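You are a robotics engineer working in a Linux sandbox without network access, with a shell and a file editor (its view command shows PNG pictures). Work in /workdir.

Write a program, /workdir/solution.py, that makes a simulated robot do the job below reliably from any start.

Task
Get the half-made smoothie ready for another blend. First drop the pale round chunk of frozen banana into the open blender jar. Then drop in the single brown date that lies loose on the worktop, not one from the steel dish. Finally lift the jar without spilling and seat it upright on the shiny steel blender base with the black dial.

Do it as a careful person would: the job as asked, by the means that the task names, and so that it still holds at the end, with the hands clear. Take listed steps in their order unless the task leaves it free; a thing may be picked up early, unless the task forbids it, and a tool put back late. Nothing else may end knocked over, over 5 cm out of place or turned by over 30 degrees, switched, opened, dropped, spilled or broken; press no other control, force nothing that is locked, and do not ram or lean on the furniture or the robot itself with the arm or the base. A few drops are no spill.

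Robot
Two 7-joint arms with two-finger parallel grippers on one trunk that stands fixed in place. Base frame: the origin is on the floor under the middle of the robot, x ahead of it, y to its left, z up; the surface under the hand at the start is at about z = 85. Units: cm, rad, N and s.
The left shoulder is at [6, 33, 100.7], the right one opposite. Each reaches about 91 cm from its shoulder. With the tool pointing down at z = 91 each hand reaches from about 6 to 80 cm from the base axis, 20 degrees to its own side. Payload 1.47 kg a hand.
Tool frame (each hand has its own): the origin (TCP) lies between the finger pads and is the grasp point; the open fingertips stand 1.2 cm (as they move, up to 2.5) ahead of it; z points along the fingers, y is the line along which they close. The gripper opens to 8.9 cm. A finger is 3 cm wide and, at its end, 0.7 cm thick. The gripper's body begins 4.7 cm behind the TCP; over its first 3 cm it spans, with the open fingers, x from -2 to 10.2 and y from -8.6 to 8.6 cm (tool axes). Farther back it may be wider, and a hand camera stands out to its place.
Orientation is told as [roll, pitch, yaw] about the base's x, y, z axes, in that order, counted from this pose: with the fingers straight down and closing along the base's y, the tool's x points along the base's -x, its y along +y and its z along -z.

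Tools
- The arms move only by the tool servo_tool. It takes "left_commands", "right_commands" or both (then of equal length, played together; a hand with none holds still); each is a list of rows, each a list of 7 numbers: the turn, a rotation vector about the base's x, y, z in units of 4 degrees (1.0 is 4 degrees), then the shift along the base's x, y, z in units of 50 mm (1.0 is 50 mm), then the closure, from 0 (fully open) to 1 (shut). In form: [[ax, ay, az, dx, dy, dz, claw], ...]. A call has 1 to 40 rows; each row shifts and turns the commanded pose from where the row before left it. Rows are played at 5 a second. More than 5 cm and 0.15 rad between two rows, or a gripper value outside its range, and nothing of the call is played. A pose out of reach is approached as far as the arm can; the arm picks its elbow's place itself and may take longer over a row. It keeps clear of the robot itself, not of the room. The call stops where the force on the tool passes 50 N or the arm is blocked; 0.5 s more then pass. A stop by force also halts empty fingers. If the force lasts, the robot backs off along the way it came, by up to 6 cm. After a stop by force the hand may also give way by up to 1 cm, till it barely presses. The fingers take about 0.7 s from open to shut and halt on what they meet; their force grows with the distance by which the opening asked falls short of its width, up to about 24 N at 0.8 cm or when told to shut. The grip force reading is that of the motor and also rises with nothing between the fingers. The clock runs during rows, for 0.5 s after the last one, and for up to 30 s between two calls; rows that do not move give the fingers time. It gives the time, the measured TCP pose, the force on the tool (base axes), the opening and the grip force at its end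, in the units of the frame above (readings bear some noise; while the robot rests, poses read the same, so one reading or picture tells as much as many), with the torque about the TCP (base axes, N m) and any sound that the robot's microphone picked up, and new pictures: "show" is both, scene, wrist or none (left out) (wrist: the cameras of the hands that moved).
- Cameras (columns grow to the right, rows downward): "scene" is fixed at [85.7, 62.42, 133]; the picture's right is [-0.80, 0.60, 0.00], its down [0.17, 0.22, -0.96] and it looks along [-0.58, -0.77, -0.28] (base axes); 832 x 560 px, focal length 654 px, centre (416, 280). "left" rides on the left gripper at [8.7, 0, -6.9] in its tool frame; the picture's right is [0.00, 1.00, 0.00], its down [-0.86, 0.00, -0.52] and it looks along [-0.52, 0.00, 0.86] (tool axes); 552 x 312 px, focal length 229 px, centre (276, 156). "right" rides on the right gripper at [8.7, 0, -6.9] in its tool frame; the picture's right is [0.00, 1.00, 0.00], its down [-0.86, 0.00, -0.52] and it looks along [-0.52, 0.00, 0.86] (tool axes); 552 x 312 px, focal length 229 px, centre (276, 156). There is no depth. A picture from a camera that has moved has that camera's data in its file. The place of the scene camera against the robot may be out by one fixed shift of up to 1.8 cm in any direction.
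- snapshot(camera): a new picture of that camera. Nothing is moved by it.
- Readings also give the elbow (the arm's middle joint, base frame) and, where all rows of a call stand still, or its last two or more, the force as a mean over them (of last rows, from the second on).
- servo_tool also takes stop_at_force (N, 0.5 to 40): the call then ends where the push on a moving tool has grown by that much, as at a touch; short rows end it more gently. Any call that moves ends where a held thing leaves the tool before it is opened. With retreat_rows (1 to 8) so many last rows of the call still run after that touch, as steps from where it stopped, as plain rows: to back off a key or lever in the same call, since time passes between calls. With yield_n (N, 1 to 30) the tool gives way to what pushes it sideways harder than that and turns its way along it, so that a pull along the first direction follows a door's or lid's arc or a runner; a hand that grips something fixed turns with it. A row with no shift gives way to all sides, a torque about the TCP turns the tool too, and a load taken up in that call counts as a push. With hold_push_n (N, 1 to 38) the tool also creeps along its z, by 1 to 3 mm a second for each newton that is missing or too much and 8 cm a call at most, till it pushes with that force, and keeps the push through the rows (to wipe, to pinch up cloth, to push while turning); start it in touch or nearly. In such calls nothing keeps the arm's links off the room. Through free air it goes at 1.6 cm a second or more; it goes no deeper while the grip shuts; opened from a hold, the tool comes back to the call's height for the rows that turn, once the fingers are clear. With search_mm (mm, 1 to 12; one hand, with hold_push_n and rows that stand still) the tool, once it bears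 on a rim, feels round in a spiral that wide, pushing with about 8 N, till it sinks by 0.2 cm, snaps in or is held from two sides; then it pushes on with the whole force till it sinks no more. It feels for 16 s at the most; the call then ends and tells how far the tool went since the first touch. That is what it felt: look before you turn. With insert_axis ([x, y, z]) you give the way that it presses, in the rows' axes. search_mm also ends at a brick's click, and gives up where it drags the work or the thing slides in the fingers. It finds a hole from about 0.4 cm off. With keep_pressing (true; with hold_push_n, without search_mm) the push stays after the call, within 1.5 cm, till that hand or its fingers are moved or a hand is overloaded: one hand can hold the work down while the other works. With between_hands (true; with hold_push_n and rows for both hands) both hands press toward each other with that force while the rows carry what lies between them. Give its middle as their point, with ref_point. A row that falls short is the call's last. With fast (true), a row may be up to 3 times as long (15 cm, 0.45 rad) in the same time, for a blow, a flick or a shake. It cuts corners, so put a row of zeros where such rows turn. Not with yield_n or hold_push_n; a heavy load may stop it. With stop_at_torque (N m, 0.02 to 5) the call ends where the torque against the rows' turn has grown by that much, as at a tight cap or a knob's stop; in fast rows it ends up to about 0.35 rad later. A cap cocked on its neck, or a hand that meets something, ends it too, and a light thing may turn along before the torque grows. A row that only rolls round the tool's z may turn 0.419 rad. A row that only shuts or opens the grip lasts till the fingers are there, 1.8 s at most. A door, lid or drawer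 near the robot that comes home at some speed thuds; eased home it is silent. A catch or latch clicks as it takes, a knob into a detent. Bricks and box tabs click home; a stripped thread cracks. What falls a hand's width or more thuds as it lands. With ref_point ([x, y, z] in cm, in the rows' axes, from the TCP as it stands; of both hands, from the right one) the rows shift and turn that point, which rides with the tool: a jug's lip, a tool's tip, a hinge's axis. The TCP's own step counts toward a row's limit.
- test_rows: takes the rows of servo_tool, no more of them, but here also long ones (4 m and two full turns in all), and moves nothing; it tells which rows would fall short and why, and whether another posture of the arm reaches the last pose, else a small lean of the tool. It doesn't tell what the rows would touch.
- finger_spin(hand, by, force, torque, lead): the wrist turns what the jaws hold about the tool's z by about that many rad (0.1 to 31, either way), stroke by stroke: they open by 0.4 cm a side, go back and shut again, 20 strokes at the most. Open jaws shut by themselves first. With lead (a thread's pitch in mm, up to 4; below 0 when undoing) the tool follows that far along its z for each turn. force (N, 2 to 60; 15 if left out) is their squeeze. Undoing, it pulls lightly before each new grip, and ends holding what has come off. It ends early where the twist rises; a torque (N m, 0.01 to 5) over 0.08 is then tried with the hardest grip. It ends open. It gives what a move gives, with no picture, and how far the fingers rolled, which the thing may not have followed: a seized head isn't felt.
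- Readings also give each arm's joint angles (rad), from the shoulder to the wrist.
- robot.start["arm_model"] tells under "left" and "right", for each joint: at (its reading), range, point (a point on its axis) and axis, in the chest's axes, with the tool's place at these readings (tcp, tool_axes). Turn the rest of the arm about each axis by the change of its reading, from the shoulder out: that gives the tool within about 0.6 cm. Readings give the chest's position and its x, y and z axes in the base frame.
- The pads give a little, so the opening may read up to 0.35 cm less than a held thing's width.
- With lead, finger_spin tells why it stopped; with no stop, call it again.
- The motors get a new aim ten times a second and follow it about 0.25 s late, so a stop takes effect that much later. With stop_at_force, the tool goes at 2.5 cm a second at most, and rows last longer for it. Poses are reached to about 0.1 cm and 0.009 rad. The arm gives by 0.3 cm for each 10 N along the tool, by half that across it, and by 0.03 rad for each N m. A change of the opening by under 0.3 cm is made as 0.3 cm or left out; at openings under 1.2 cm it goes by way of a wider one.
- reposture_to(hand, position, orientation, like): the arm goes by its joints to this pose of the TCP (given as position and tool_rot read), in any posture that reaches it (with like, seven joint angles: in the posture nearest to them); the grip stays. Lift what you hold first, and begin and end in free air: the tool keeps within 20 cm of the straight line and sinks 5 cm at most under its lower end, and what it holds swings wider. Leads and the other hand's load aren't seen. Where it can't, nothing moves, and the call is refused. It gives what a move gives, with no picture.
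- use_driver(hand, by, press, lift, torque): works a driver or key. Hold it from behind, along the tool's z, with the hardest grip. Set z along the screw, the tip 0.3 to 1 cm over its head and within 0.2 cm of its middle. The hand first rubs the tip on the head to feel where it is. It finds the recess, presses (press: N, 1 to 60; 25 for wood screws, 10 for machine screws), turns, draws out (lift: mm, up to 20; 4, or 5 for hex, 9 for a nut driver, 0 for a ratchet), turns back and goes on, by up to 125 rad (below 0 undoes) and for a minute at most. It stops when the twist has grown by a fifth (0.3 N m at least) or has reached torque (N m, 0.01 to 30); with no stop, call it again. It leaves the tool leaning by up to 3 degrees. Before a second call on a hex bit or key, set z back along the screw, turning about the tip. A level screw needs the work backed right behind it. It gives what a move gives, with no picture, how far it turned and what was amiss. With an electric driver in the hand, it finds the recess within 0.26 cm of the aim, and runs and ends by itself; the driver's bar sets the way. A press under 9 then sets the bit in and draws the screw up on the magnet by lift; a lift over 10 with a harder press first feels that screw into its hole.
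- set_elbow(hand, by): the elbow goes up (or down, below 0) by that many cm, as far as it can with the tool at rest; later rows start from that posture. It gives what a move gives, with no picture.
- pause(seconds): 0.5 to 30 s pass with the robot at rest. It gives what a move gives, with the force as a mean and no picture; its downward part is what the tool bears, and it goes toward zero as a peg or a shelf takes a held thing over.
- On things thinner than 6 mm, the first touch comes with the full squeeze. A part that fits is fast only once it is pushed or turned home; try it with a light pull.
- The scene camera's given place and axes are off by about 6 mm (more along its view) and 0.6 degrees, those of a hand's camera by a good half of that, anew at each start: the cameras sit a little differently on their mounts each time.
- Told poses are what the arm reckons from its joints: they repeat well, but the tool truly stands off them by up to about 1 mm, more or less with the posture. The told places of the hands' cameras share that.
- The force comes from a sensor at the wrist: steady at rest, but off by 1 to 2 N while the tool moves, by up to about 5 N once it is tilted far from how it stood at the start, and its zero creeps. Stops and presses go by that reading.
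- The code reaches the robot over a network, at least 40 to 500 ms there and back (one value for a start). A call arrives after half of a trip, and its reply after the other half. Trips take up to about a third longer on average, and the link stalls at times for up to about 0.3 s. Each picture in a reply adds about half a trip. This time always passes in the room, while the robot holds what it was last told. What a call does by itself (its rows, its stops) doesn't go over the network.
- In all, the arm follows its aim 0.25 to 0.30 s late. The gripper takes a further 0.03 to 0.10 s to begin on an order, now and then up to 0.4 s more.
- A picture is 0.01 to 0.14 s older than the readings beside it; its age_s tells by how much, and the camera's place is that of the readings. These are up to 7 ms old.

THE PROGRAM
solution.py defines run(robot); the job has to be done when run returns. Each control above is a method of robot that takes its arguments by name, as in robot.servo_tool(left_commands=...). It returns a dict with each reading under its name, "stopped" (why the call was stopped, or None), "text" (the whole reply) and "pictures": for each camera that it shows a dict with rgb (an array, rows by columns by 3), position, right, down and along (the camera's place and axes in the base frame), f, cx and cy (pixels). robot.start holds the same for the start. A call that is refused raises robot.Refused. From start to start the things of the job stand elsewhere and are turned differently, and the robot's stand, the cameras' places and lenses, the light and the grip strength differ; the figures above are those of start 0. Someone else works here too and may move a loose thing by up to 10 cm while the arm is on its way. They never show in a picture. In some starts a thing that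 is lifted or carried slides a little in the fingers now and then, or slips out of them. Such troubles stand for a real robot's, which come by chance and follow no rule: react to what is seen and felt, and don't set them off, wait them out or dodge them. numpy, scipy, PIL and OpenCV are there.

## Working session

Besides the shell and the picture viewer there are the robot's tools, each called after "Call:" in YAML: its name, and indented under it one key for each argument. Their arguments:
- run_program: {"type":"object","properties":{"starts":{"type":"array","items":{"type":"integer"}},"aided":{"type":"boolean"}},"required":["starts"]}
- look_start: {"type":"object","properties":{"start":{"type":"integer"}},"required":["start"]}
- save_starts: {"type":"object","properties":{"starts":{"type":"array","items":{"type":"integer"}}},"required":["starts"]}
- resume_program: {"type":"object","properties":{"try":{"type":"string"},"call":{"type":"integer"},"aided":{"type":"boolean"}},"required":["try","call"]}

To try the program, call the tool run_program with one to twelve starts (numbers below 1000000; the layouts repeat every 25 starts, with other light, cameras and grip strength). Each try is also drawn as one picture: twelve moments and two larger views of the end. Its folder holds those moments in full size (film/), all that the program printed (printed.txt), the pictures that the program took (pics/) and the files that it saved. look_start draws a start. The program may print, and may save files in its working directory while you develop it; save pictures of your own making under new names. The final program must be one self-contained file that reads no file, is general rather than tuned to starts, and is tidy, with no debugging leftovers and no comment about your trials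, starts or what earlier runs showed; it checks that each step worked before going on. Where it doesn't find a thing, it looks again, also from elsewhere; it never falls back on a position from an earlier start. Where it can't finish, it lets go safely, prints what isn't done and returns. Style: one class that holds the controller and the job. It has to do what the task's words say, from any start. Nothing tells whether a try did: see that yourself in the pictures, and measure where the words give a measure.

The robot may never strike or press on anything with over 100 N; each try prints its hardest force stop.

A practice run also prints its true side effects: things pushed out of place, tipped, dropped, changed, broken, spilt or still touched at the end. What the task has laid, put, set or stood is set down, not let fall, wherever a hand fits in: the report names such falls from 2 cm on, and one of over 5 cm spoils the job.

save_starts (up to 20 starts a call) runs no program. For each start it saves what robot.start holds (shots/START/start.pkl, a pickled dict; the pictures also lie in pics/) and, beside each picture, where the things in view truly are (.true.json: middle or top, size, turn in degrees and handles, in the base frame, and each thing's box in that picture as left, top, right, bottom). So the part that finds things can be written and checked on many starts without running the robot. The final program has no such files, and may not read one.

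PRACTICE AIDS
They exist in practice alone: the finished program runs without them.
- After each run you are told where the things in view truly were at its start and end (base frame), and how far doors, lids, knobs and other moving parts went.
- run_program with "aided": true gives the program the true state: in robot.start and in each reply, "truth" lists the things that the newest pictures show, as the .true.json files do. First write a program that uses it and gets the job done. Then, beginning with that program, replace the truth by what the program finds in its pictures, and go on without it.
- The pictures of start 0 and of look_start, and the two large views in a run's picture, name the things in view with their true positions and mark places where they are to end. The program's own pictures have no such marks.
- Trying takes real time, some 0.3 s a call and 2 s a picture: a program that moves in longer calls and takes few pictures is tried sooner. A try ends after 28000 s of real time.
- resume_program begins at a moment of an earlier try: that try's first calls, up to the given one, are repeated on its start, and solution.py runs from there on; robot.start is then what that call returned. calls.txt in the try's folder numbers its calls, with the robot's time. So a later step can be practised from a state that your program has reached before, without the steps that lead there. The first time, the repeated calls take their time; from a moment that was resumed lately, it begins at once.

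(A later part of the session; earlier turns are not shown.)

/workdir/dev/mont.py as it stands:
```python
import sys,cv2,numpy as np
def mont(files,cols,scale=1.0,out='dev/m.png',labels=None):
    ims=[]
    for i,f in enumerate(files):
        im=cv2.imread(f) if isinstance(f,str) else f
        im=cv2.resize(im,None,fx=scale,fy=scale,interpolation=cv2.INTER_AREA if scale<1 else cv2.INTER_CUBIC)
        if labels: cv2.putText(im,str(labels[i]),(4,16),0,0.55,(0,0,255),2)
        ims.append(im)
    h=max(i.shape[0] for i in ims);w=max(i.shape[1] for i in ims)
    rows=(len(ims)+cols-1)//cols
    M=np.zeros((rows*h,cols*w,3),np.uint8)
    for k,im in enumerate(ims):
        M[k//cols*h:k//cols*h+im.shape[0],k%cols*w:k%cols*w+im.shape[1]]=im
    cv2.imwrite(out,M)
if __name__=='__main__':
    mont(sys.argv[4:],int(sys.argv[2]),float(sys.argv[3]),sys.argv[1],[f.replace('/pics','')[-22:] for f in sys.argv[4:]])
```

```bash
cd /workdir && ls dev && diff dev/sol_v3.py solution.py && wc -l solution.py && cat solution.py
```

```text
a.py
base.py
build.sh
cal.py
crop.py
data.py
det.py
e1.py
e2.py
e3.py
e4.py
e5.py
ev1.py
ev10.py
ev11.py
ev12.py
ev13.py
ev2.py
ev3.py
ev4.py
ev5.py
ev6.py
ev7.py
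ev8.py
ev9.py
geo.py
kin.py
lifts.py
m.png
m1.png
m2.png
mont.py
o1.txt
obs.pkl
rel.py
show.py
showfit.py
sol.py
sol_v1.py
sol_v2.py
sol_v3.py
stat.py
tab.py
tail.py
vis.py
x1.py
x2.py
x3.py
x4.py
x5.py
x6.py
795 solution.py
"""Drops the banana chunk and the loose date into the blender jar, then seats the jar on its base.

Lengths are in cm. A pose is [x, y, z, roll, pitch, yaw] in the base frame, its angles in degrees,
with the yaw counted on past a half turn so that the wrist is never wound into its stop.
"""
import itertools
from collections import namedtuple

import cv2
import numpy as np
from scipy import ndimage
from scipy.optimize import least_squares
from scipy.spatial.transform import Rotation

SIDE = {'left': 1, 'right': -1}
UP = np.array([0.0, 0.0, 1.0])
FULL_OPENING = 8.9
CAMERA_DOWN = 31.0  # the pitch at which a hand camera looks straight down
GUARD = 6.0  # N, ends a move that should meet nothing

TABLE = 85.0
TRAVEL = 112.0  # a hand at this height passes over the jar
WORKTOP = ((22.0, -72.0), (86.0, 76.0))
BACK_HALF = 48.0  # the appliances stand beyond this x
FRONT_EDGE = 38.5  # how far the worktop's edge lies before the seat
BACK_ROW = 9.0  # how far the crockery left of the base comes out before the seat
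CELL = 0.25  # grid step of the plan views
PARK = {hand: np.array([35, 34 * side, 120, 0, 36, 180 * side], float) for hand, side in SIDE.items()}
LOOKOUT_HEIGHT = 121.0
LOOKOUTS = ((42, 5, 45), (35, 34, 36), (35, -34, 36), (52, 16, 31), (52, -16, 31),
            (32, 10, 31), (32, -10, 31), (48, 50, 31), (48, -50, 31))  # x, y, pitch

SEAT_FLOOR = 97.4
COLLAR_HEIGHT = 1.4
JAR_HEIGHT = 18.8
CARRY_HEIGHT = SEAT_FLOOR + 5.5  # of the jar's foot
# Round things, as circles (radius, height over the jar's foot or over the seat's floor).
BAND_OUTSIDE = ((7.11, JAR_HEIGHT), (7.11, 18.08))
BAND_INSIDE = ((6.67, JAR_HEIGHT), (6.70, 18.08))
SMOOTHIE_TOP = ((5.02, 8.3),)
JAR_BODY = ((5.0, 0.0), (7.2, JAR_HEIGHT))
COLLAR = ((5.32, COLLAR_HEIGHT), (5.44, -0.8))
BASE_BODY = ((9.5, -12.4), (9.5, -5.0), (6.0, COLLAR_HEIGHT))

# Length, width and the height at which each is seen.
FOOD = {'banana': (2.9, 2.7, 2.3), 'date': (3.5, 2.0, 0.9)}
FOOD_OPENING = 6.0
# The hand as boxes in the tool frame: fingers, linkage, body, the box at its back, camera.
HAND_BOXES = (((-1.5, -4.2, -4.0), (1.5, 4.2, 2.5)), ((-2.0, -7.4, -8.0), (2.0, 7.4, -4.0)),
              ((-4.0, -5.2, -26.0), (4.0, 5.2, -4.7)), ((-5.7, -3.0, -12.7), (0.0, 3.0, -9.0)),
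              ((3.0, -2.5, -11.0), (10.5, 2.5, -5.5)))

# The left hand pinches the jar's wall, its fingers leaning as the wall does.
PINCH_OFFSET = np.array([-0.45, 6.3, 16.8])
PINCH_ANGLES = np.array([10.4, 29.6, 185.2])
PINCH_OPENING = 4.4

# An edge to look for in an image: the rim of the union (np.min) or the overlap (np.max) of circles.
# A level one stays so when the thing leans.
Outline = namedtuple('Outline', 'image circles merge least_fall level')


class SmoothieJob:
    """The controller of both arms, what it sees with the hand cameras, and the job itself."""

    def __init__(self, robot):
        self.robot = robot
        self.reading = robot.start
        self.opening = dict.fromkeys(SIDE, FULL_OPENING)
        self.aim = {hand: self.start_pose(hand) for hand in SIDE}
        self.views = {}  # each hand's newest picture, the newest last
        self.jar = None  # where the jar's foot stands on the worktop
        self.seat = None  # the middle of the seat's floor
        self.grasp = None  # where the fingers last closed on the food that is due: (hand, pose)
        self.held = None  # the held jar's foot and axis, in the tool frame
        self.upright = UP  # a standing jar's axis, as the left camera measures it
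        self.height_error = 0.0  # by how much too high that camera sees the jar

    # Geometry

    @staticmethod
    def axes(pose):
        """The tool's x, y and z as columns."""
        return Rotation.from_euler('xyz', pose[3:], degrees=True).as_matrix() * [-1, 1, -1]

    @staticmethod
    def bearing(hand, point):
        """The direction from the hand's shoulder to a point."""
        return np.degrees(np.arctan2(point[1] - 33 * SIDE[hand], point[0] - 6))

    @staticmethod
    def ring(radius, count):
        turn = np.linspace(0, 2 * np.pi, count, endpoint=False)
        return radius * np.stack([np.cos(turn), np.sin(turn)], -1)

    @staticmethod
    def apart(a, b):
        """The level distance between two places."""
        return float(np.linalg.norm(np.subtract(a[:2], b[:2])))

    @staticmethod
    def shifted(pose, shift):
        return pose + np.r_[shift, 0, 0, 0]

    @staticmethod
    def leaned(pose, lean):
        """The pose, turned by a small rotation vector."""
        turned = Rotation.from_rotvec(lean) * Rotation.from_euler('xyz', pose[3:], degrees=True)
        angles = turned.as_euler('xyz', degrees=True)
        return np.r_[pose[:3], angles + 360 * np.round((pose[3:] - angles) / 360)]

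    def backed(self, pose, distance):
        """The pose, drawn back along the fingers."""
        return self.shifted(pose, -distance * self.axes(pose)[:, 2])

    def above(self, hand, point, height, short):
        """A pose over a point, or short of it toward the shoulder, with the camera looking down."""
        bearing = self.bearing(hand, point)
        way = np.array([np.cos(np.radians(bearing)), np.sin(np.radians(bearing))])
        return np.r_[point[:2] - short * way, height, 0, CAMERA_DOWN, bearing + 180 * SIDE[hand]]

    # Arms

    def start_pose(self, hand):
        position = self.reading[hand + '_position']
        roll, pitch, yaw = np.degrees(self.reading[hand + '_tool_rot'])
        mid_range = yaw - SIDE[hand] * np.degrees(self.reading[hand + '_joint angles'][6])
        yaw += 360 * round((self.bearing(hand, position) + 180 * SIDE[hand] - mid_range) / 360)
        return np.r_[position, roll, pitch, yaw]

    def pose(self, hand, near=None):
        """The measured pose, its yaw counted as that of the aim."""
        near = self.aim[hand] if near is None else near
        angles = np.degrees(self.reading[hand + '_tool_rot'])
        return np.r_[self.reading[hand + '_position'], angles + 360 * np.round((near[3:] - angles) / 360)]

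    def width(self, hand):
        return self.reading[hand + '_gripper_width']

    def rows(self, hand, start, goal, step, turn):
        change = goal - start
        count = int(np.ceil(max(1, np.linalg.norm(change[:3]) / step, np.abs(change[3:]).sum() / turn)))
        poses = np.linspace(start, goal, count + 1)
        turns = Rotation.from_euler('xyz', poses[:, 3:], degrees=True)
        closure = 1 - self.opening[hand] / FULL_OPENING
        return np.c_[(turns[1:] * turns[:-1].inv()).as_rotvec() / np.radians(4),
                     np.diff(poses[:, :3], axis=0) / 5, np.full(count, closure)].tolist()

    def servo(self, hand, rows, look, **options):
        if look:
            options['show'] = 'wrist'
        self.reading = self.robot.servo_tool(**{hand + '_commands': rows}, **options)
        if look:
            self.views.pop(hand, None)
            self.views[hand] = self.make_view(self.reading['pictures'][hand], self.width(hand))

    def move(self, hand, goal, step=4.0, turn=8.0, touch=None, look=True, rest=0):
        """Moves in a straight line, rests for so many rows, and tells whether the hand got there."""
        options = {'stop_at_force': touch} if touch else {}
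        rows = self.rows(hand, self.aim[hand], goal, step, turn) + self.rows(hand, goal, goal, step, turn) * rest
        for first in range(0, len(rows), 40):
            self.servo(hand, rows[first:first + 40], look, **options)
            if self.reading['stopped']:
                break
        miss = np.abs(self.pose(hand, goal) - goal)
        if not self.reading['stopped'] and miss[:3].max() < 0.8 and miss[3:].max() < 3:
            self.aim[hand] = goal.copy()
            return True
        self.aim[hand] = self.pose(hand, (self.aim[hand] + goal) / 2)
        return False

    def in_reach(self, hand, goals):
        way = [self.aim[hand], *goals]
        rows = [row for start, goal in zip(way, way[1:]) for row in self.rows(hand, start, goal, 12, 25)]
        return 'every row is in reach' in self.robot.test_rows(**{hand + '_commands': rows})['text']

    def grip(self, hand, opening, look=False):
        self.opening[hand] = opening
        self.servo(hand, [[0] * 6 + [1 - opening / FULL_OPENING]] * 5, look)

    def travel(self, hand, goal):
        """Goes to a pose high over the worktop, with the other hand out of the way."""
        other = 'right' if hand == 'left' else 'left'
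        if np.abs(self.aim[other] - PARK[other]).max() > 5:
            self.go_over(other, PARK[other])
        return self.go_over(hand, goal)

    def go_over(self, hand, goal):
        rise = TRAVEL - self.aim[hand][2]
        if rise > 3:
            self.move(hand, self.shifted(self.aim[hand], rise * UP), look=False)
        return self.move(hand, goal)

    # Pictures

    @staticmethod
    def project(view, points):
        local = (np.asarray(points) - view['position']) @ view['axes']
        return view['centre'] + view['f'] * local[..., :2] / np.maximum(local[..., 2:], 1e-3)

    @staticmethod
    def sample(image, pixels):
        pixels = pixels.astype(np.float32)
        return cv2.remap(image, pixels[..., 0], pixels[..., 1], cv2.INTER_LINEAR, borderValue=(np.nan,) * 4)

    def blank(self, image, view, points):
        """Marks what a convex body covers in a picture as unseen."""
        pixels = np.clip(self.project(view, points), -4000, 4000).astype(np.int32)
        cv2.fillConvexPoly(image, cv2.convexHull(pixels), (np.nan,) * 3)

    def make_view(self, picture, opening):
        """A hand camera's picture, balanced to the white of the cloth, without the fingers."""
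        rgb = picture['rgb'].astype(np.float32)
        pixels = np.minimum(rgb[::3, ::3].reshape(-1, 3) + 1, 255)
        level = pixels[:, 1] * pixels[:, 2] * (pixels.max(1) < 253)
        rgb /= np.median(pixels[level >= np.percentile(level, 78)], axis=0)
        view = dict(rgb=rgb, f=picture['f'], centre=np.array([picture['cx'], picture['cy']]) - 0.5,
                    position=np.array(picture['position']),
                    axes=np.array([picture['right'], picture['down'], picture['along']]).T)
        mount = dict(view, position=np.array([8.7, 0, -6.9]),
                     axes=np.array([[0, 1, 0], [-0.856, 0, -0.517], [-0.517, 0, 0.856]]).T)
        tip = np.interp(opening, [0, 3.2, 4.5, 6, FULL_OPENING], [2.5, 2.46, 2.35, 2.09, 1.2])
        finger = ((1.9, 1.5, (-0.4, 3.0)), (2.0, 2.2, (2.5, 4.0)), (2.0, 4.0, (4.0, 6.5)))
        for side, (half_width, thickness, span) in itertools.product((1, -1), finger):
            corners = itertools.product((-half_width, half_width), (-0.3, thickness), span)
            self.blank(rgb, mount, [(x, side * (opening / 2 + y), tip - back) for x, y, back in corners])
        return view

    @staticmethod
    def blueness(rgb):
        return rgb[..., 2] - (rgb[..., 0] + rgb[..., 1]) / 2

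    @staticmethod
    def warmth(rgb, blue_weight=0.4):
        """Above zero for cream and brown; below it for the cloth's greens and purples."""
        return np.minimum(rgb[..., 0] - rgb[..., 1], blue_weight * (rgb[..., 0] - rgb[..., 2]))

    # Spotting things in plan views

    def plan_view(self, view, rgb, height):
        """The places of a level grid over the worktop, and the logarithm of the colours seen there."""
        (x0, y0), (x1, y1) = WORKTOP
        x, y = np.mgrid[x0:x1:CELL, y0:y1:CELL]
        places = np.stack([x, y, np.full_like(x, height)], -1)
        return places[..., :2], np.log(self.sample(rgb, self.project(view, places)) + 0.04)

    @staticmethod
    def smooth(plan, radius):
        """The mean over a square about each cell; unseen cells count as zero."""
        return ndimage.uniform_filter(np.nan_to_num(plan), 2 * round(radius / CELL) + 1)

    def around(self, plan, radius, count):
        """For each cell, the values at points on a circle about it."""
        margin = int(radius / CELL) + 1
        padded = np.pad(plan, margin, constant_values=np.nan)
        corners = np.round(self.ring(radius / CELL, count)).astype(int) + margin
        return np.stack([padded[i:i + plan.shape[0], j:j + plan.shape[1]] for i, j in corners])

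    @staticmethod
    def vote(values):
        """The mean of the seen values, lowered where too few are seen."""
        return np.nansum(values, 0) / np.maximum(np.isfinite(values).sum(0), 0.65 * len(values))

    def summit(self, places, scores):
        """The middle of the highest peak, and its score."""
        best = places.reshape(-1, 2)[scores.argmax()]
        top = (scores >= scores.max() - 0.1) & (np.linalg.norm(places - best, axis=-1) < 2.5)
        return scores.max(), places[top].mean(0), 0.0

    def spot_rim(self, view):
        """A thin blue ring of the size of the jar's rim, with the tan smoothie below it."""
        _, rgb = self.plan_view(view, view['rgb'], TABLE + SMOOTHIE_TOP[0][1])
        tan = self.vote(np.clip(self.around(self.warmth(rgb), 3.0, 12) / 0.04 - 0.5, -1, 0.5))
        places, rgb = self.plan_view(view, view['rgb'], TABLE + JAR_HEIGHT - 0.35)
        blue = self.blueness(rgb)
        band = np.fmax.reduce([self.around(blue, radius, 36) for radius in (6.6, 6.9, 7.2)])
        beside = np.maximum(self.around(blue, 5.9, 36), self.around(blue, 7.9, 36))
        return self.summit(places, self.vote(np.clip((band - beside - 0.04) / 0.2, -0.3, 1)) + 0.3 * tan - 0.1)

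    def spot_collar(self, view):
        """A black ring of the size of the base's collar, dark grey within, amid bright steel."""
        places, rgb = self.plan_view(view, view['rgb'], SEAT_FLOOR + COLLAR_HEIGHT - 0.3)
        light = rgb.max(-1)
        dull = np.minimum((-0.3 - light) / 0.3, (0.45 - np.ptp(rgb, axis=-1)) / 0.2)
        floor = self.vote(np.clip(self.around(dull, 3.2, 24), -1, 1))
        collar = np.minimum.reduce([self.around(light, radius, 24) for radius in (4.6, 5.0, 5.3)])
        beside = np.maximum.reduce([self.around(light, radius, 24) for radius in (6.2, 6.8, 7.4)])
        edge = np.nan_to_num(np.clip((beside - collar - 0.5) / 0.5, -1, 1)).mean(0)
        orange = self.vote(np.clip((self.around(self.warmth(rgb), 6.6, 24) - 0.05) / 0.1, 0, 1))
        return self.summit(places, (np.maximum(floor, 0) * edge - orange) * (places[..., 0] > BACK_HALF))

    def lone_patches(self, places, likeness, length, breadth):
        """Score, middle and heading of each patch that stands alone on the free part of the worktop."""
        likeness = self.smooth(np.maximum(likeness, 0), 0.25)
        core = self.smooth(likeness, 0.3 * breadth)
        before = self.seat[0] - places[..., 0]
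< truncated lines 350-532 >
...blender base')
            if seen is not None:
                self.seat = self.fit_seat(self.views['left'], np.r_[seen[:2], SEAT_FLOOR])
            if self.seat is not None and self.apart(self.seat, found) < 2:
                self.seat[2] = SEAT_FLOOR
                return
        raise RuntimeError('the seat of the blender base is nowhere to be seen')

    # Banana and date

    def clearance(self, points):
        """How far points keep from the jar, the base and the crockery that stands left of the base."""
        x, y, z = (points - self.seat).T
        gaps = [np.maximum.reduce([-BACK_ROW - x, -y, z - 6.5])]
        for foot, circles in ((self.jar, JAR_BODY), (self.seat, BASE_BODY)):
            radii, heights = np.transpose(circles)
            local = points - foot
            beside = np.hypot(local[:, 0], local[:, 1]) - np.interp(local[:, 2], heights, radii)
            gaps.append(np.maximum(beside, local[:, 2] - heights[-1]))
        return np.min(gaps)

    def approach(self, grasp):
        """The poses on the way down to a grasp at which the hand looks again."""
        highest = (TRAVEL - 2 - grasp[2]) / -self.axes(grasp)[2, 2]
        return [self.backed(grasp, distance) for distance in (highest, 11, 4.5)]

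    def plan_grasp(self, hand, name, food):
        """The grasp in reach that keeps clear of other things, stands straightest and suits the shape."""
        outline = np.concatenate([list(itertools.product(*np.linspace(*box, 5).T)) for box in HAND_BOXES])
        swept = np.concatenate([outline - distance * UP for distance in range(0, 18, 3)])
        options = []
        for turn, pitch in itertools.product(range(0, 325, 10), (0, 15, 30, -15)):
            yaw = self.bearing(hand, food) + SIDE[hand] * turn
            tip_depth = 2.5 * np.cos(np.radians(pitch)) + 1.5 * abs(np.sin(np.radians(pitch)))
            grasp = np.r_[food[:2], TABLE + 0.25 + tip_depth, 0, pitch, yaw]
            clearance = self.clearance(grasp[:3] + swept @ self.axes(grasp).T)
            cost = 3 * max(0, 2.5 - clearance) + abs(pitch) / 15 + abs(turn - 180) / 200
            if name == 'date':
                askew = abs((yaw - food[2] + 90) % 180 - 90)
                cost += min((askew / 14) ** 2, 4 + ((90 - askew) / 8) ** 2)
            if clearance > -1:
                options.append((cost, grasp))
        for _, grasp in sorted(options, key=lambda option: option[0])[:25]:
            if self.in_reach(hand, [self.approach(grasp)[0], grasp]):
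                return grasp
        raise RuntimeError(f'there is no room to take hold of the {name}')

    def holds_food(self, hand):
        return 1.0 < self.width(hand) < 4.6

    def pick_up(self, hand, name, food):
        """Tries once to lift the food off the worktop."""
        self.notice_jar(self.views[hand])
        self.opening[hand] = FOOD_OPENING
        grasp = self.plan_grasp(hand, name, food)
        if not self.travel(hand, self.approach(grasp)[0]):
            return False
        for stage in range(3):
            jar_moved = (self.notice_jar(self.views[hand]) or 0) > 4
            seen = self.spot(self.views[hand], name)
            seen = grasp if seen is None else seen
            if jar_moved or self.apart(seen, grasp) > (3.5, 2, 1.2)[stage]:
                break
            grasp[:2] = seen[:2]
            if not self.move(hand, [*self.approach(grasp), grasp][stage + 1], step=2, touch=GUARD, look=stage < 2):
                break
        else:
            self.grip(hand, 0)
            self.grasp = (hand, grasp)
            if not self.holds_food(hand):
                self.grip(hand, FOOD_OPENING)
        self.move(hand, self.approach(grasp)[0], step=3)
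        return self.holds_food(hand)

    def release_in_jar(self, hand):
        """Lets go of the food in the mouth of the jar, and tells whether it was still held there."""
        for _ in range(5):
            self.travel(hand, self.above(hand, self.jar, TRAVEL + 1, 2))
            if not self.holds_food(hand):
                return False
            moved = self.notice_jar(self.views[hand])
            if moved is None:
                self.locate_jar(hand)
            if moved is None or moved > 1.5:
                continue
            inside = self.move(hand, self.above(hand, self.jar, TABLE + JAR_HEIGHT + 0.7, 1), step=2, touch=GUARD)
            if not self.holds_food(hand):
                return False
            moved = self.notice_jar(self.views[hand])
            if inside and moved is not None and moved < 1.5:
                self.grip(hand, self.width(hand) + 2.2)
                self.move(hand, self.above(hand, self.jar, TRAVEL + 1, 2), look=False)
                self.grip(hand, 0)
                if not self.holds_food(hand):
                    return True
        raise RuntimeError('the hand does not get into the mouth of the jar')

    def drop_in(self, name):
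        over_jar = False
        for _ in range(8):
            food = self.find(name)
            if food is None and over_jar:
                print(f'The {name} slipped out over the jar and is not on the worktop; it is taken to be in the jar.')
                break
            if food is None:
                raise RuntimeError(f'the {name} is nowhere to be seen')
            hand = self.hand_for(food)
            dropped = self.pick_up(hand, name, food) and self.release_in_jar(hand)
            over_jar = self.apart(self.aim[hand], self.jar) < 8
            self.grip(hand, FOOD_OPENING, look=True)
            if dropped:
                break
        else:
            raise RuntimeError(f'the {name} does not stay in the fingers')
        self.grasp = None

    # The jar

    def held_jar(self):
        """The held jar's foot and axis in the base frame, as last measured in the hand."""
        pose = self.pose('left')
        foot, axis = self.held @ self.axes(pose).T
        return pose[:3] + foot, axis

    def measure_held(self, foot, axis):
        """Measures how the jar sits in the hand, starting from a guess; tells whether it was seen."""
        jar = self.fit_jar(self.views['left'], foot, axis) if self.holds_jar() else None
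        if jar is not None:
            pose = self.pose('left')
            self.held = np.array([jar[0] - pose[:3], jar[1]]) @ self.axes(pose)
        return jar is not None

    def holds_jar(self):
        return self.opening['left'] == 0 and self.width('left') > 0.25

    def pinch_depth(self):
        """How far below the rim the fingers hold the jar."""
        foot, axis = self.held
        return JAR_HEIGHT + foot @ axis

    def foot_height(self):
        return self.held_jar()[0][2] - self.height_error

    def carry(self, foot, step, touch=None, rest=0):
        """Moves the jar, upright, so that its foot comes to a place; then measures it in the hand anew."""
        if not self.holds_jar():
            return False
        pose = self.pose('left')
        goal = self.leaned(pose, np.cross(self.held_jar()[1], self.upright))
        goal[:3] = foot + self.height_error * UP - self.axes(goal) @ self.held[0]
        self.move('left', self.aim['left'] + goal - pose, step, turn=2.0, touch=touch, rest=rest)
        return self.measure_held(*self.held_jar())

    def lift(self, height, step):
        return self.carry(np.r_[self.held_jar()[0][:2], height], step)

    def lower(self, height, force=3.0):
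        """Lowers the jar straight down toward that height of its foot, and tells whether it touched."""
        if not self.holds_jar():
            return False
        goal = self.shifted(self.aim['left'], (height - self.foot_height()) * UP)
        touched = not self.move('left', goal, step=0.2, touch=force)
        self.measure_held(*self.held_jar())
        return touched

    def let_go_of_jar(self):
        if self.holds_jar():
            self.grip('left', PINCH_OPENING)
        elif self.held is not None:
            print('The jar slipped out of the fingers; some smoothie may have been spilt.')
        self.held = None
        self.move('left', self.backed(self.aim['left'], 10), step=2)

    def put_jar_back(self):
        """Stands the jar on the worktop where it was taken from, for as long as it is in the fingers."""
        if self.apart(self.held_jar()[0], self.jar) > 5:
            self.lift(CARRY_HEIGHT, step=1.5)
            self.carry(np.r_[self.jar[:2], CARRY_HEIGHT], step=2)
        for height, step, touch in ((5.0, 1.5, None), (1.0, 0.5, GUARD)):
            if self.foot_height() > TABLE + height + 0.5:
                self.carry(self.jar + height * UP, step, touch)
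        self.lower(TABLE - 3)

    def pinch_jar(self, foot, axis):
        """Tries once to close the left hand on the wall of the jar, which is thought to stand so."""
        self.opening['left'] = PINCH_OPENING
        lean = np.cross(UP, axis)
        for distance in (6.5, 0):
            pinch = self.leaned(np.r_[foot + Rotation.from_rotvec(lean).apply(PINCH_OFFSET), PINCH_ANGLES], lean)
            there = self.move('left', self.backed(pinch, distance), step=1.5, touch=GUARD)
            jar = self.fit_jar(self.views['left'], foot, axis) if there else None
            rim_off = None if jar is None else (jar[0] - foot + JAR_HEIGHT * (jar[1] - axis)) * [1, 1, 0]
            if jar is None or np.linalg.norm(rim_off) > 1.2 or jar[1] @ axis < np.cos(np.radians(6)):
                self.move('left', self.backed(self.aim['left'], 13 - distance), step=2)
                return False
            foot = foot + rim_off
        if foot[2] == TABLE:
            self.jar, self.upright, self.height_error = foot, jar[1], jar[0][2] - TABLE
        self.grip('left', 0, look=True)
        if self.width('left') < 1.5 and self.measure_held(*jar):
            return True
        self.let_go_of_jar()
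        return False

    def take_jar_from_worktop(self):
        for _ in range(6):
            self.opening['left'] = PINCH_OPENING
            self.travel('left', self.backed(np.r_[self.jar + PINCH_OFFSET, PINCH_ANGLES], 13))
            moved = self.notice_jar(self.views['left'])
            if moved is None:
                self.locate_jar('left')
            elif moved < 3 and self.pinch_jar(self.jar, UP):
                return
        raise RuntimeError('the hand gets no hold on the jar')

    def bring_jar_over_seat(self):
        """Lifts and carries the jar; gives up where it has slid so far that a new hold is safer."""
        taken = self.pinch_depth()
        for height, slide in ((TABLE + 3, 0.8), (CARRY_HEIGHT, 2.2)):
            if not self.lift(height, step=1) or taken - self.pinch_depth() > slide:
                return False
        return self.carry(np.r_[self.seat[:2], CARRY_HEIGHT - 0.5], step=2)

    def set_jar_in_seat(self):
        """Feels for the seat with light touches from just above the collar; tells whether the jar is in."""
        hover = COLLAR_HEIGHT + 0.6
        for offset in np.concatenate([np.zeros((2, 2)), self.ring(0.22, 6), self.ring(0.43, 10)]):
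            target = self.seat + np.r_[offset, hover]
            for _ in range(4):
                if not self.carry(target, step=1, rest=6):
                    return False
                foot, axis = self.held_jar()
                if self.apart(foot, target) < 0.07 and np.linalg.norm(axis - self.upright) < 0.009:
                    break
            touched = self.lower(SEAT_FLOOR - 0.7)
            if touched and 0.3 < self.foot_height() - SEAT_FLOOR < COLLAR_HEIGHT - 0.4:
                touched = self.lower(SEAT_FLOOR - 0.7, force=5.0)
            if not touched or not self.holds_jar():
                return False
            if abs(self.foot_height() - SEAT_FLOOR) < 0.4:
                return True
            rise = SEAT_FLOOR + hover - self.foot_height()
            self.move('left', self.shifted(self.aim['left'], rise * UP), step=0.7, look=False)
        return False

    def jar_on_base(self):
        """The jar's foot and axis, if the left hand is high over the base and sees it there; else None."""
        if self.apart(self.aim['left'], self.seat) > 22 or self.aim['left'][2] < SEAT_FLOOR + JAR_HEIGHT:
            return None
        for lean in (np.zeros(2), *self.ring(0.22, 6)):
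            jar = self.fit_jar(self.views['left'], self.seat, np.r_[lean, 1])
            if jar is not None and np.linalg.norm(jar[0] - self.seat) < 4:
                return jar[0] - self.height_error * UP, jar[1]
        return None

    def seat_jar(self):
        on_base = None
        for _ in range(8):
            if on_base is None:
                self.locate_seat()
                self.take_jar_from_worktop()
                ready = self.bring_jar_over_seat()
            else:
                ready = self.pinch_jar(*on_base) and self.lift(SEAT_FLOOR + 3.5, step=0.7)
            if not (ready and self.set_jar_in_seat()) and self.holds_jar():
                self.put_jar_back()
            if self.held is not None:
                self.let_go_of_jar()
            on_base = self.jar_on_base()
            if on_base is None:
                self.locate_jar('left')
            elif np.linalg.norm(on_base[0] - self.seat) < 0.9 and on_base[1] @ self.upright > np.cos(np.radians(3)):
                return
        raise RuntimeError('the jar does not go into its seat')

    # The job

    def survey(self):
        self.go_over('left', PARK['left'])
        self.go_over('right', PARK['right'])
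        self.locate_seat()
        self.locate_jar('left')

    def clear_hands(self):
        """Sets down whatever is still held, and takes both hands away."""
        if self.held is not None:
            self.put_jar_back()
            self.let_go_of_jar()
        if self.grasp is not None and self.holds_food(self.grasp[0]):
            hand, grasp = self.grasp
            self.travel(hand, self.approach(grasp)[0])
            self.move(hand, grasp, step=2, touch=GUARD, look=False)
            self.grip(hand, FOOD_OPENING)
            self.move(hand, self.approach(grasp)[0], look=False)
        self.travel('left', PARK['left'])

    def run(self):
        steps = [('finding the jar and the base', self.survey),
                 ('dropping the banana into the jar', lambda: self.drop_in('banana')),
                 ('dropping the date into the jar', lambda: self.drop_in('date')),
                 ('seating the jar on the base', self.seat_jar)]
        for index, (_, step) in enumerate(steps):
            try:
                step()
            except Exception as trouble:
                print(f'Not done: {", ".join(name for name, _ in steps[index:])} ({trouble}).')
                break
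        else:
            print('Done: the banana and the date are in the jar, and the jar is seated on its base.')
        try:
            self.clear_hands()
        except Exception as trouble:
            print(f'Not done: taking the hands clear ({trouble}).')


def run(robot):
    SmoothieJob(robot).run()
```

```bash
cd /workdir; cat dev/rel.py; cat dev/lifts.py; ls
```

```text
# per try: banana in the fingers at the jar's mouth, date likewise, jar after release on the base
import sys,glob,json,numpy as np,cv2
sys.path.insert(0,'/workdir/dev')
from mont import mont
F=[];L=[]
for d in sorted(sum((glob.glob(f'/workdir/runs/{p}') for p in sys.argv[1:]),[])):
    fs=sorted(glob.glob(d+'/pics/*.json'));fs=[f for f in fs if 'scene' not in f];J=[json.load(open(f)) for f in fs]
    k=[i for i,j in enumerate(J) if j['along'][2]<-0.998 and abs(j['position'][2]-114.75)<0.45]
    for i in k: F.append(cv2.imread(fs[i][:-4]+'png')[40:300,130:422]);L.append(f"{d[-4:]} {fs[i].split('_')[-1][:-5]}")
    lifts=sum(1 for a,b in zip(J,J[1:]) if abs(a['along'][1]+0.16)<0.05 and a['position'][2]<112.8 and 2<b['position'][2]-a['position'][2]<4)
    touches=sum(1 for a,b in zip(J,J[1:]) if a['position'][0]>62 and abs(a['along'][1]+0.16)<0.06 and a['position'][2]<127.5 and 0.45<a['position'][2]-b['position'][2]<2.6)
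    print(d[-4:],'releases',len(k),'lifts',lifts,'lowerings',touches,end=' | ')
mont(F,6,0.72,'/workdir/dev/m.png',L)
# montage of the first pinch and the pictures after it, for unlogged runs
import sys,glob,json,numpy as np
sys.path.insert(0,'/workdir/dev')
from mont import mont
F=[];L=[]
for d in sys.argv[1:]:
    fs=sorted(glob.glob(f'/workdir/runs/{d}/pics/*_left.json'));J=[json.load(open(f)) for f in fs]
    k=[i for i,j in enumerate(J) if abs(j['along'][1]+0.16)<0.05 and j['position'][2]<112.8][1]
    for i in range(k+1,k+3): F.append(fs[i][:-4]+'png');L.append(f"{d[-4:]} hand +{J[i]['position'][2]-J[k]['position'][2]:.1f}")
mont(F,4,0.62,'/workdir/dev/m.png',L)
__pycache__
dev
pics
runs
shots
solution.py
start0
```

```bash
cd /workdir && cp dev/sol.py dev/sol_v4_hoist.py && sed 's/\[-0.45, 6.3, 16.8\]/[-0.45, 6.2, 16.1]/' dev/sol_v3.py > dev/sol.py && diff dev/sol_v3.py dev/sol.py; cp dev/sol.py solution.py && cp dev/sol.py dev/sol_v4.py && python3 -c "import ast;ast.parse(open('solution.py').read())"; sed -n 345,540p solution.py
```

```text
54c54
< PINCH_OFFSET = np.array([-0.45, 6.3, 16.8])
---
> PINCH_OFFSET = np.array([-0.45, 6.2, 16.1])
            gaps.append((np.linalg.norm(rays * depth[:, None] - centre, axis=1) - radius) * view['f'] / depth)
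        return outline.merge(gaps, axis=0)

    def edge_points(self, view, outline, foot, axis, reach):
        """The pixels near an expected outline at which its image falls most steeply outward.

        Also tells at how many places the outline is in view.
        """
        facing = UP if outline.level else axis
        across = np.cross([0, 1, 0], facing)
        across /= np.linalg.norm(across)
        outward = self.ring(1, 120) @ [across, np.cross(facing, across)]
        radius, height = outline.circles[0]
        circle = foot + height * axis + radius * outward
        pixels = self.project(view, circle)
        tangent = np.roll(pixels, 1, 0) - np.roll(pixels, -1, 0)
        tangent /= np.linalg.norm(tangent, axis=1, keepdims=True)
        normal = tangent[:, ::-1] * [1, -1]
        normal *= np.sign(np.sum(normal * (self.project(view, circle + 0.1 * outward) - pixels), 1, keepdims=True))
        for _ in range(2):
            pixels = pixels - normal * self.off_edge(view, pixels, outline, foot, axis)[:, None]
        steps = np.arange(-reach - 2, reach + 2.01, 0.5)
        lines = pixels[:, None] + steps[:, None] * normal[:, None]
        profile = np.mean([self.sample(outline.image, lines + k * tangent[:, None]) for k in (-1.5, 0, 1.5)], axis=0)
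        fall = np.nan_to_num(-ndimage.gaussian_filter1d(profile, 1.6, axis=1, order=1, truncate=2.6), nan=-1)
        index = np.argmax(fall[:, 4:-4], axis=1) + 4
        before, peak, after = (fall[np.arange(len(index)), index + k] for k in (-1, 0, 1))
        sharp = (peak > outline.least_fall) & (np.minimum(before, after) > 0) & (peak >= np.maximum(before, after))
        offset = steps[index] + 0.25 * (after - before) / np.maximum(2 * peak - before - after, 1e-9)
        return (pixels + offset[:, None] * normal)[sharp], np.isfinite(profile).all(1).sum()

    def fit_outlines(self, view, outlines, place, guess, stiffness, reaches):
        """Fits outlines to a picture, looking for their edges ever closer by.

        place turns the unknowns into a foot and an axis. Gives these, and for each outline the
        share of its visible part that lies on an edge.
        """
        def gaps(unknowns):
            return [self.off_edge(view, pixels, outline, *place(unknowns)) for pixels, outline in zip(edges, outlines)]

        fit = guess
        for reach in reaches:
            edges, in_view = zip(*(self.edge_points(view, outline, *place(fit), reach) for outline in outlines))
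            fit = least_squares(lambda unknowns: np.concatenate(gaps(unknowns) + [(unknowns - guess) * stiffness]),
                                fit, loss='cauchy', f_scale=max(0.6, reach / 5), max_nfev=30).x
        return *place(fit), np.array([np.sum(np.abs(gap) < 1) for gap in gaps(fit)]) / np.maximum(in_view, 30)

    def fit_seat(self, view, seat):
        collar = Outline(-view['rgb'].mean(-1), COLLAR, np.min, 0.015, True)
        seat, _, support = self.fit_outlines(view, [collar], lambda foot: (foot, UP), seat, [0, 0, 1], (12, 4, 2))
        return seat if support[0] > 0.5 else None

    def fit_jar(self, view, foot, axis):
        """The jar's foot and axis, from the edges of its blue band and of the smoothie, or None.

        The search starts close by the guess, widely about it and from lower down, and then from leaning poses.
        """
        def place(unknowns):
            tilted = np.r_[unknowns[3:], 1] / np.linalg.norm(np.r_[unknowns[3:], 1])
            return unknowns[:3] - JAR_HEIGHT * tilted, tilted

        def fit_from(sunk, lean, search):
            rim, tilted = foot + (JAR_HEIGHT - sunk) * axis, axis + np.r_[lean, 0]
            for outlines, stiff, reaches in ((band, 10, search), (band + [smoothie], 3, (7, 4, 3, 2))):
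                guess = np.r_[rim, tilted[:2] / tilted[2]]
                stiffness = [0.2, 0.2, 0.2, stiff, stiff]
                base, tilted, support = self.fit_outlines(view, outlines, place, guess, stiffness, reaches)
                rim = base + JAR_HEIGHT * tilted
            return support.mean() * (support.min() > 0.2), base, tilted

        blue = self.blueness(view['rgb'])
        band = [Outline(blue, BAND_OUTSIDE, np.min, 0.012, False), Outline(-blue, BAND_INSIDE, np.max, 0.012, False)]
        smoothie = Outline(self.warmth(view['rgb']), SMOOTHIE_TOP, np.min, 0.003, True)
        wide, depths = (45, 30, 14, 7, 3), (0, 1.2, 2.4)
        straight = [(0, (0, 0), wide[2:])] + [(sunk, (0, 0), wide) for sunk in depths]
        leaning = [(sunk, lean, wide) for lean in self.ring(0.13, 6) for sunk in depths]
        for starts in (straight, leaning):
            support, *jar = max((fit_from(*start) for start in starts), key=lambda fit: fit[0])
            if support > 0.58:
                return jar
        return None

    # Looking for things

    def lookouts(self):
        """The newest pictures, and then new ones from all over the worktop."""
        yield from reversed(list(self.views.values()))
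        for x, y, pitch in LOOKOUTS:
            hand = self.hand_for((x, y))
            self.travel(hand, np.array([x, y, LOOKOUT_HEIGHT, 0, pitch, 180 * SIDE[hand]]))
            yield self.views[hand]

    @staticmethod
    def hand_for(place):
        return 'left' if place[1] > 0 else 'right'

    def find(self, name, hand=None):
        """Looks for a thing until a close look from above confirms it. Gives [x, y, heading] or None."""
        for view in self.lookouts():
            guess = self.spot(view, name)
            for _ in range(3):
                if guess is None:
                    break
                looker = hand or self.hand_for(guess)
                self.travel(looker, self.above(looker, guess, TRAVEL + 2, 4))
                found = self.spot(self.views[looker], name)
                if found is not None and self.apart(found, guess) < 3:
                    return found
                guess = found
        return None

    def locate_jar(self, hand):
        found = self.find('jar', hand)
        if found is None:
            raise RuntimeError('the jar is nowhere to be seen')
        self.jar = np.r_[found[:2], TABLE]

    def notice_jar(self, view):
        """Updates the jar's place if the picture shows it, and tells by how much it changed."""
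        found = self.spot(view, 'jar')
        if found is None:
            return None
        change = self.apart(found, self.jar)
        self.jar = np.r_[found[:2], TABLE]
        return change

    def locate_seat(self):
        """Measures the seat from straight above, with the camera turned as it is when the jar is held."""
        for _ in range(3):
            found = self.find('blender base', 'left') if self.seat is None else self.seat
            if found is None:
                break
            self.seat = None
            self.travel('left', np.r_[found[0] - 4, found[1], SEAT_FLOOR + 17, 0, CAMERA_DOWN, 180])
            seen = self.spot(self.views['left'], 'blender base')
            if seen is not None:
                self.seat = self.fit_seat(self.views['left'], np.r_[seen[:2], SEAT_FLOOR])
            if self.seat is not None and self.apart(self.seat, found) < 2:
                self.seat[2] = SEAT_FLOOR
                return
        raise RuntimeError('the seat of the blender base is nowhere to be seen')

    # Banana and date

    def clearance(self, points):
        """How far points keep from the jar, the base and the crockery that stands left of the base."""
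        x, y, z = (points - self.seat).T
        gaps = [np.maximum.reduce([-BACK_ROW - x, -y, z - 6.5])]
        for foot, circles in ((self.jar, JAR_BODY), (self.seat, BASE_BODY)):
            radii, heights = np.transpose(circles)
            local = points - foot
            beside = np.hypot(local[:, 0], local[:, 1]) - np.interp(local[:, 2], heights, radii)
            gaps.append(np.maximum(beside, local[:, 2] - heights[-1]))
        return np.min(gaps)

    def approach(self, grasp):
        """The poses on the way down to a grasp at which the hand looks again."""
        highest = (TRAVEL - 2 - grasp[2]) / -self.axes(grasp)[2, 2]
        return [self.backed(grasp, distance) for distance in (highest, 11, 4.5)]

    def plan_grasp(self, hand, name, food):
        """The grasp in reach that keeps clear of other things, stands straightest and suits the shape."""
        outline = np.concatenate([list(itertools.product(*np.linspace(*box, 5).T)) for box in HAND_BOXES])
        swept = np.concatenate([outline - distance * UP for distance in range(0, 18, 3)])
        options = []
        for turn, pitch in itertools.product(range(0, 325, 10), (0, 15, 30, -15)):
            yaw = self.bearing(hand, food) + SIDE[hand] * turn
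            tip_depth = 2.5 * np.cos(np.radians(pitch)) + 1.5 * abs(np.sin(np.radians(pitch)))
            grasp = np.r_[food[:2], TABLE + 0.25 + tip_depth, 0, pitch, yaw]
            clearance = self.clearance(grasp[:3] + swept @ self.axes(grasp).T)
            cost = 3 * max(0, 2.5 - clearance) + abs(pitch) / 15 + abs(turn - 180) / 200
            if name == 'date':
                askew = abs((yaw - food[2] + 90) % 180 - 90)
                cost += min((askew / 14) ** 2, 4 + ((90 - askew) / 8) ** 2)
            if clearance > -1:
                options.append((cost, grasp))
        for _, grasp in sorted(options, key=lambda option: option[0])[:25]:
            if self.in_reach(hand, [self.approach(grasp)[0], grasp]):
                return grasp
        raise RuntimeError(f'there is no room to take hold of the {name}')

    def holds_food(self, hand):
        return 1.0 < self.width(hand) < 4.6

    def pick_up(self, hand, name, food):
        """Tries once to lift the food off the worktop."""
        self.notice_jar(self.views[hand])
        self.opening[hand] = FOOD_OPENING
        grasp = self.plan_grasp(hand, name, food)
        if not self.travel(hand, self.approach(grasp)[0]):
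            return False
        for stage in range(3):
            jar_moved = (self.notice_jar(self.views[hand]) or 0) > 4
            seen = self.spot(self.views[hand], name)
            seen = grasp if seen is None else seen
            if jar_moved or self.apart(seen, grasp) > (3.5, 2, 1.2)[stage]:
```

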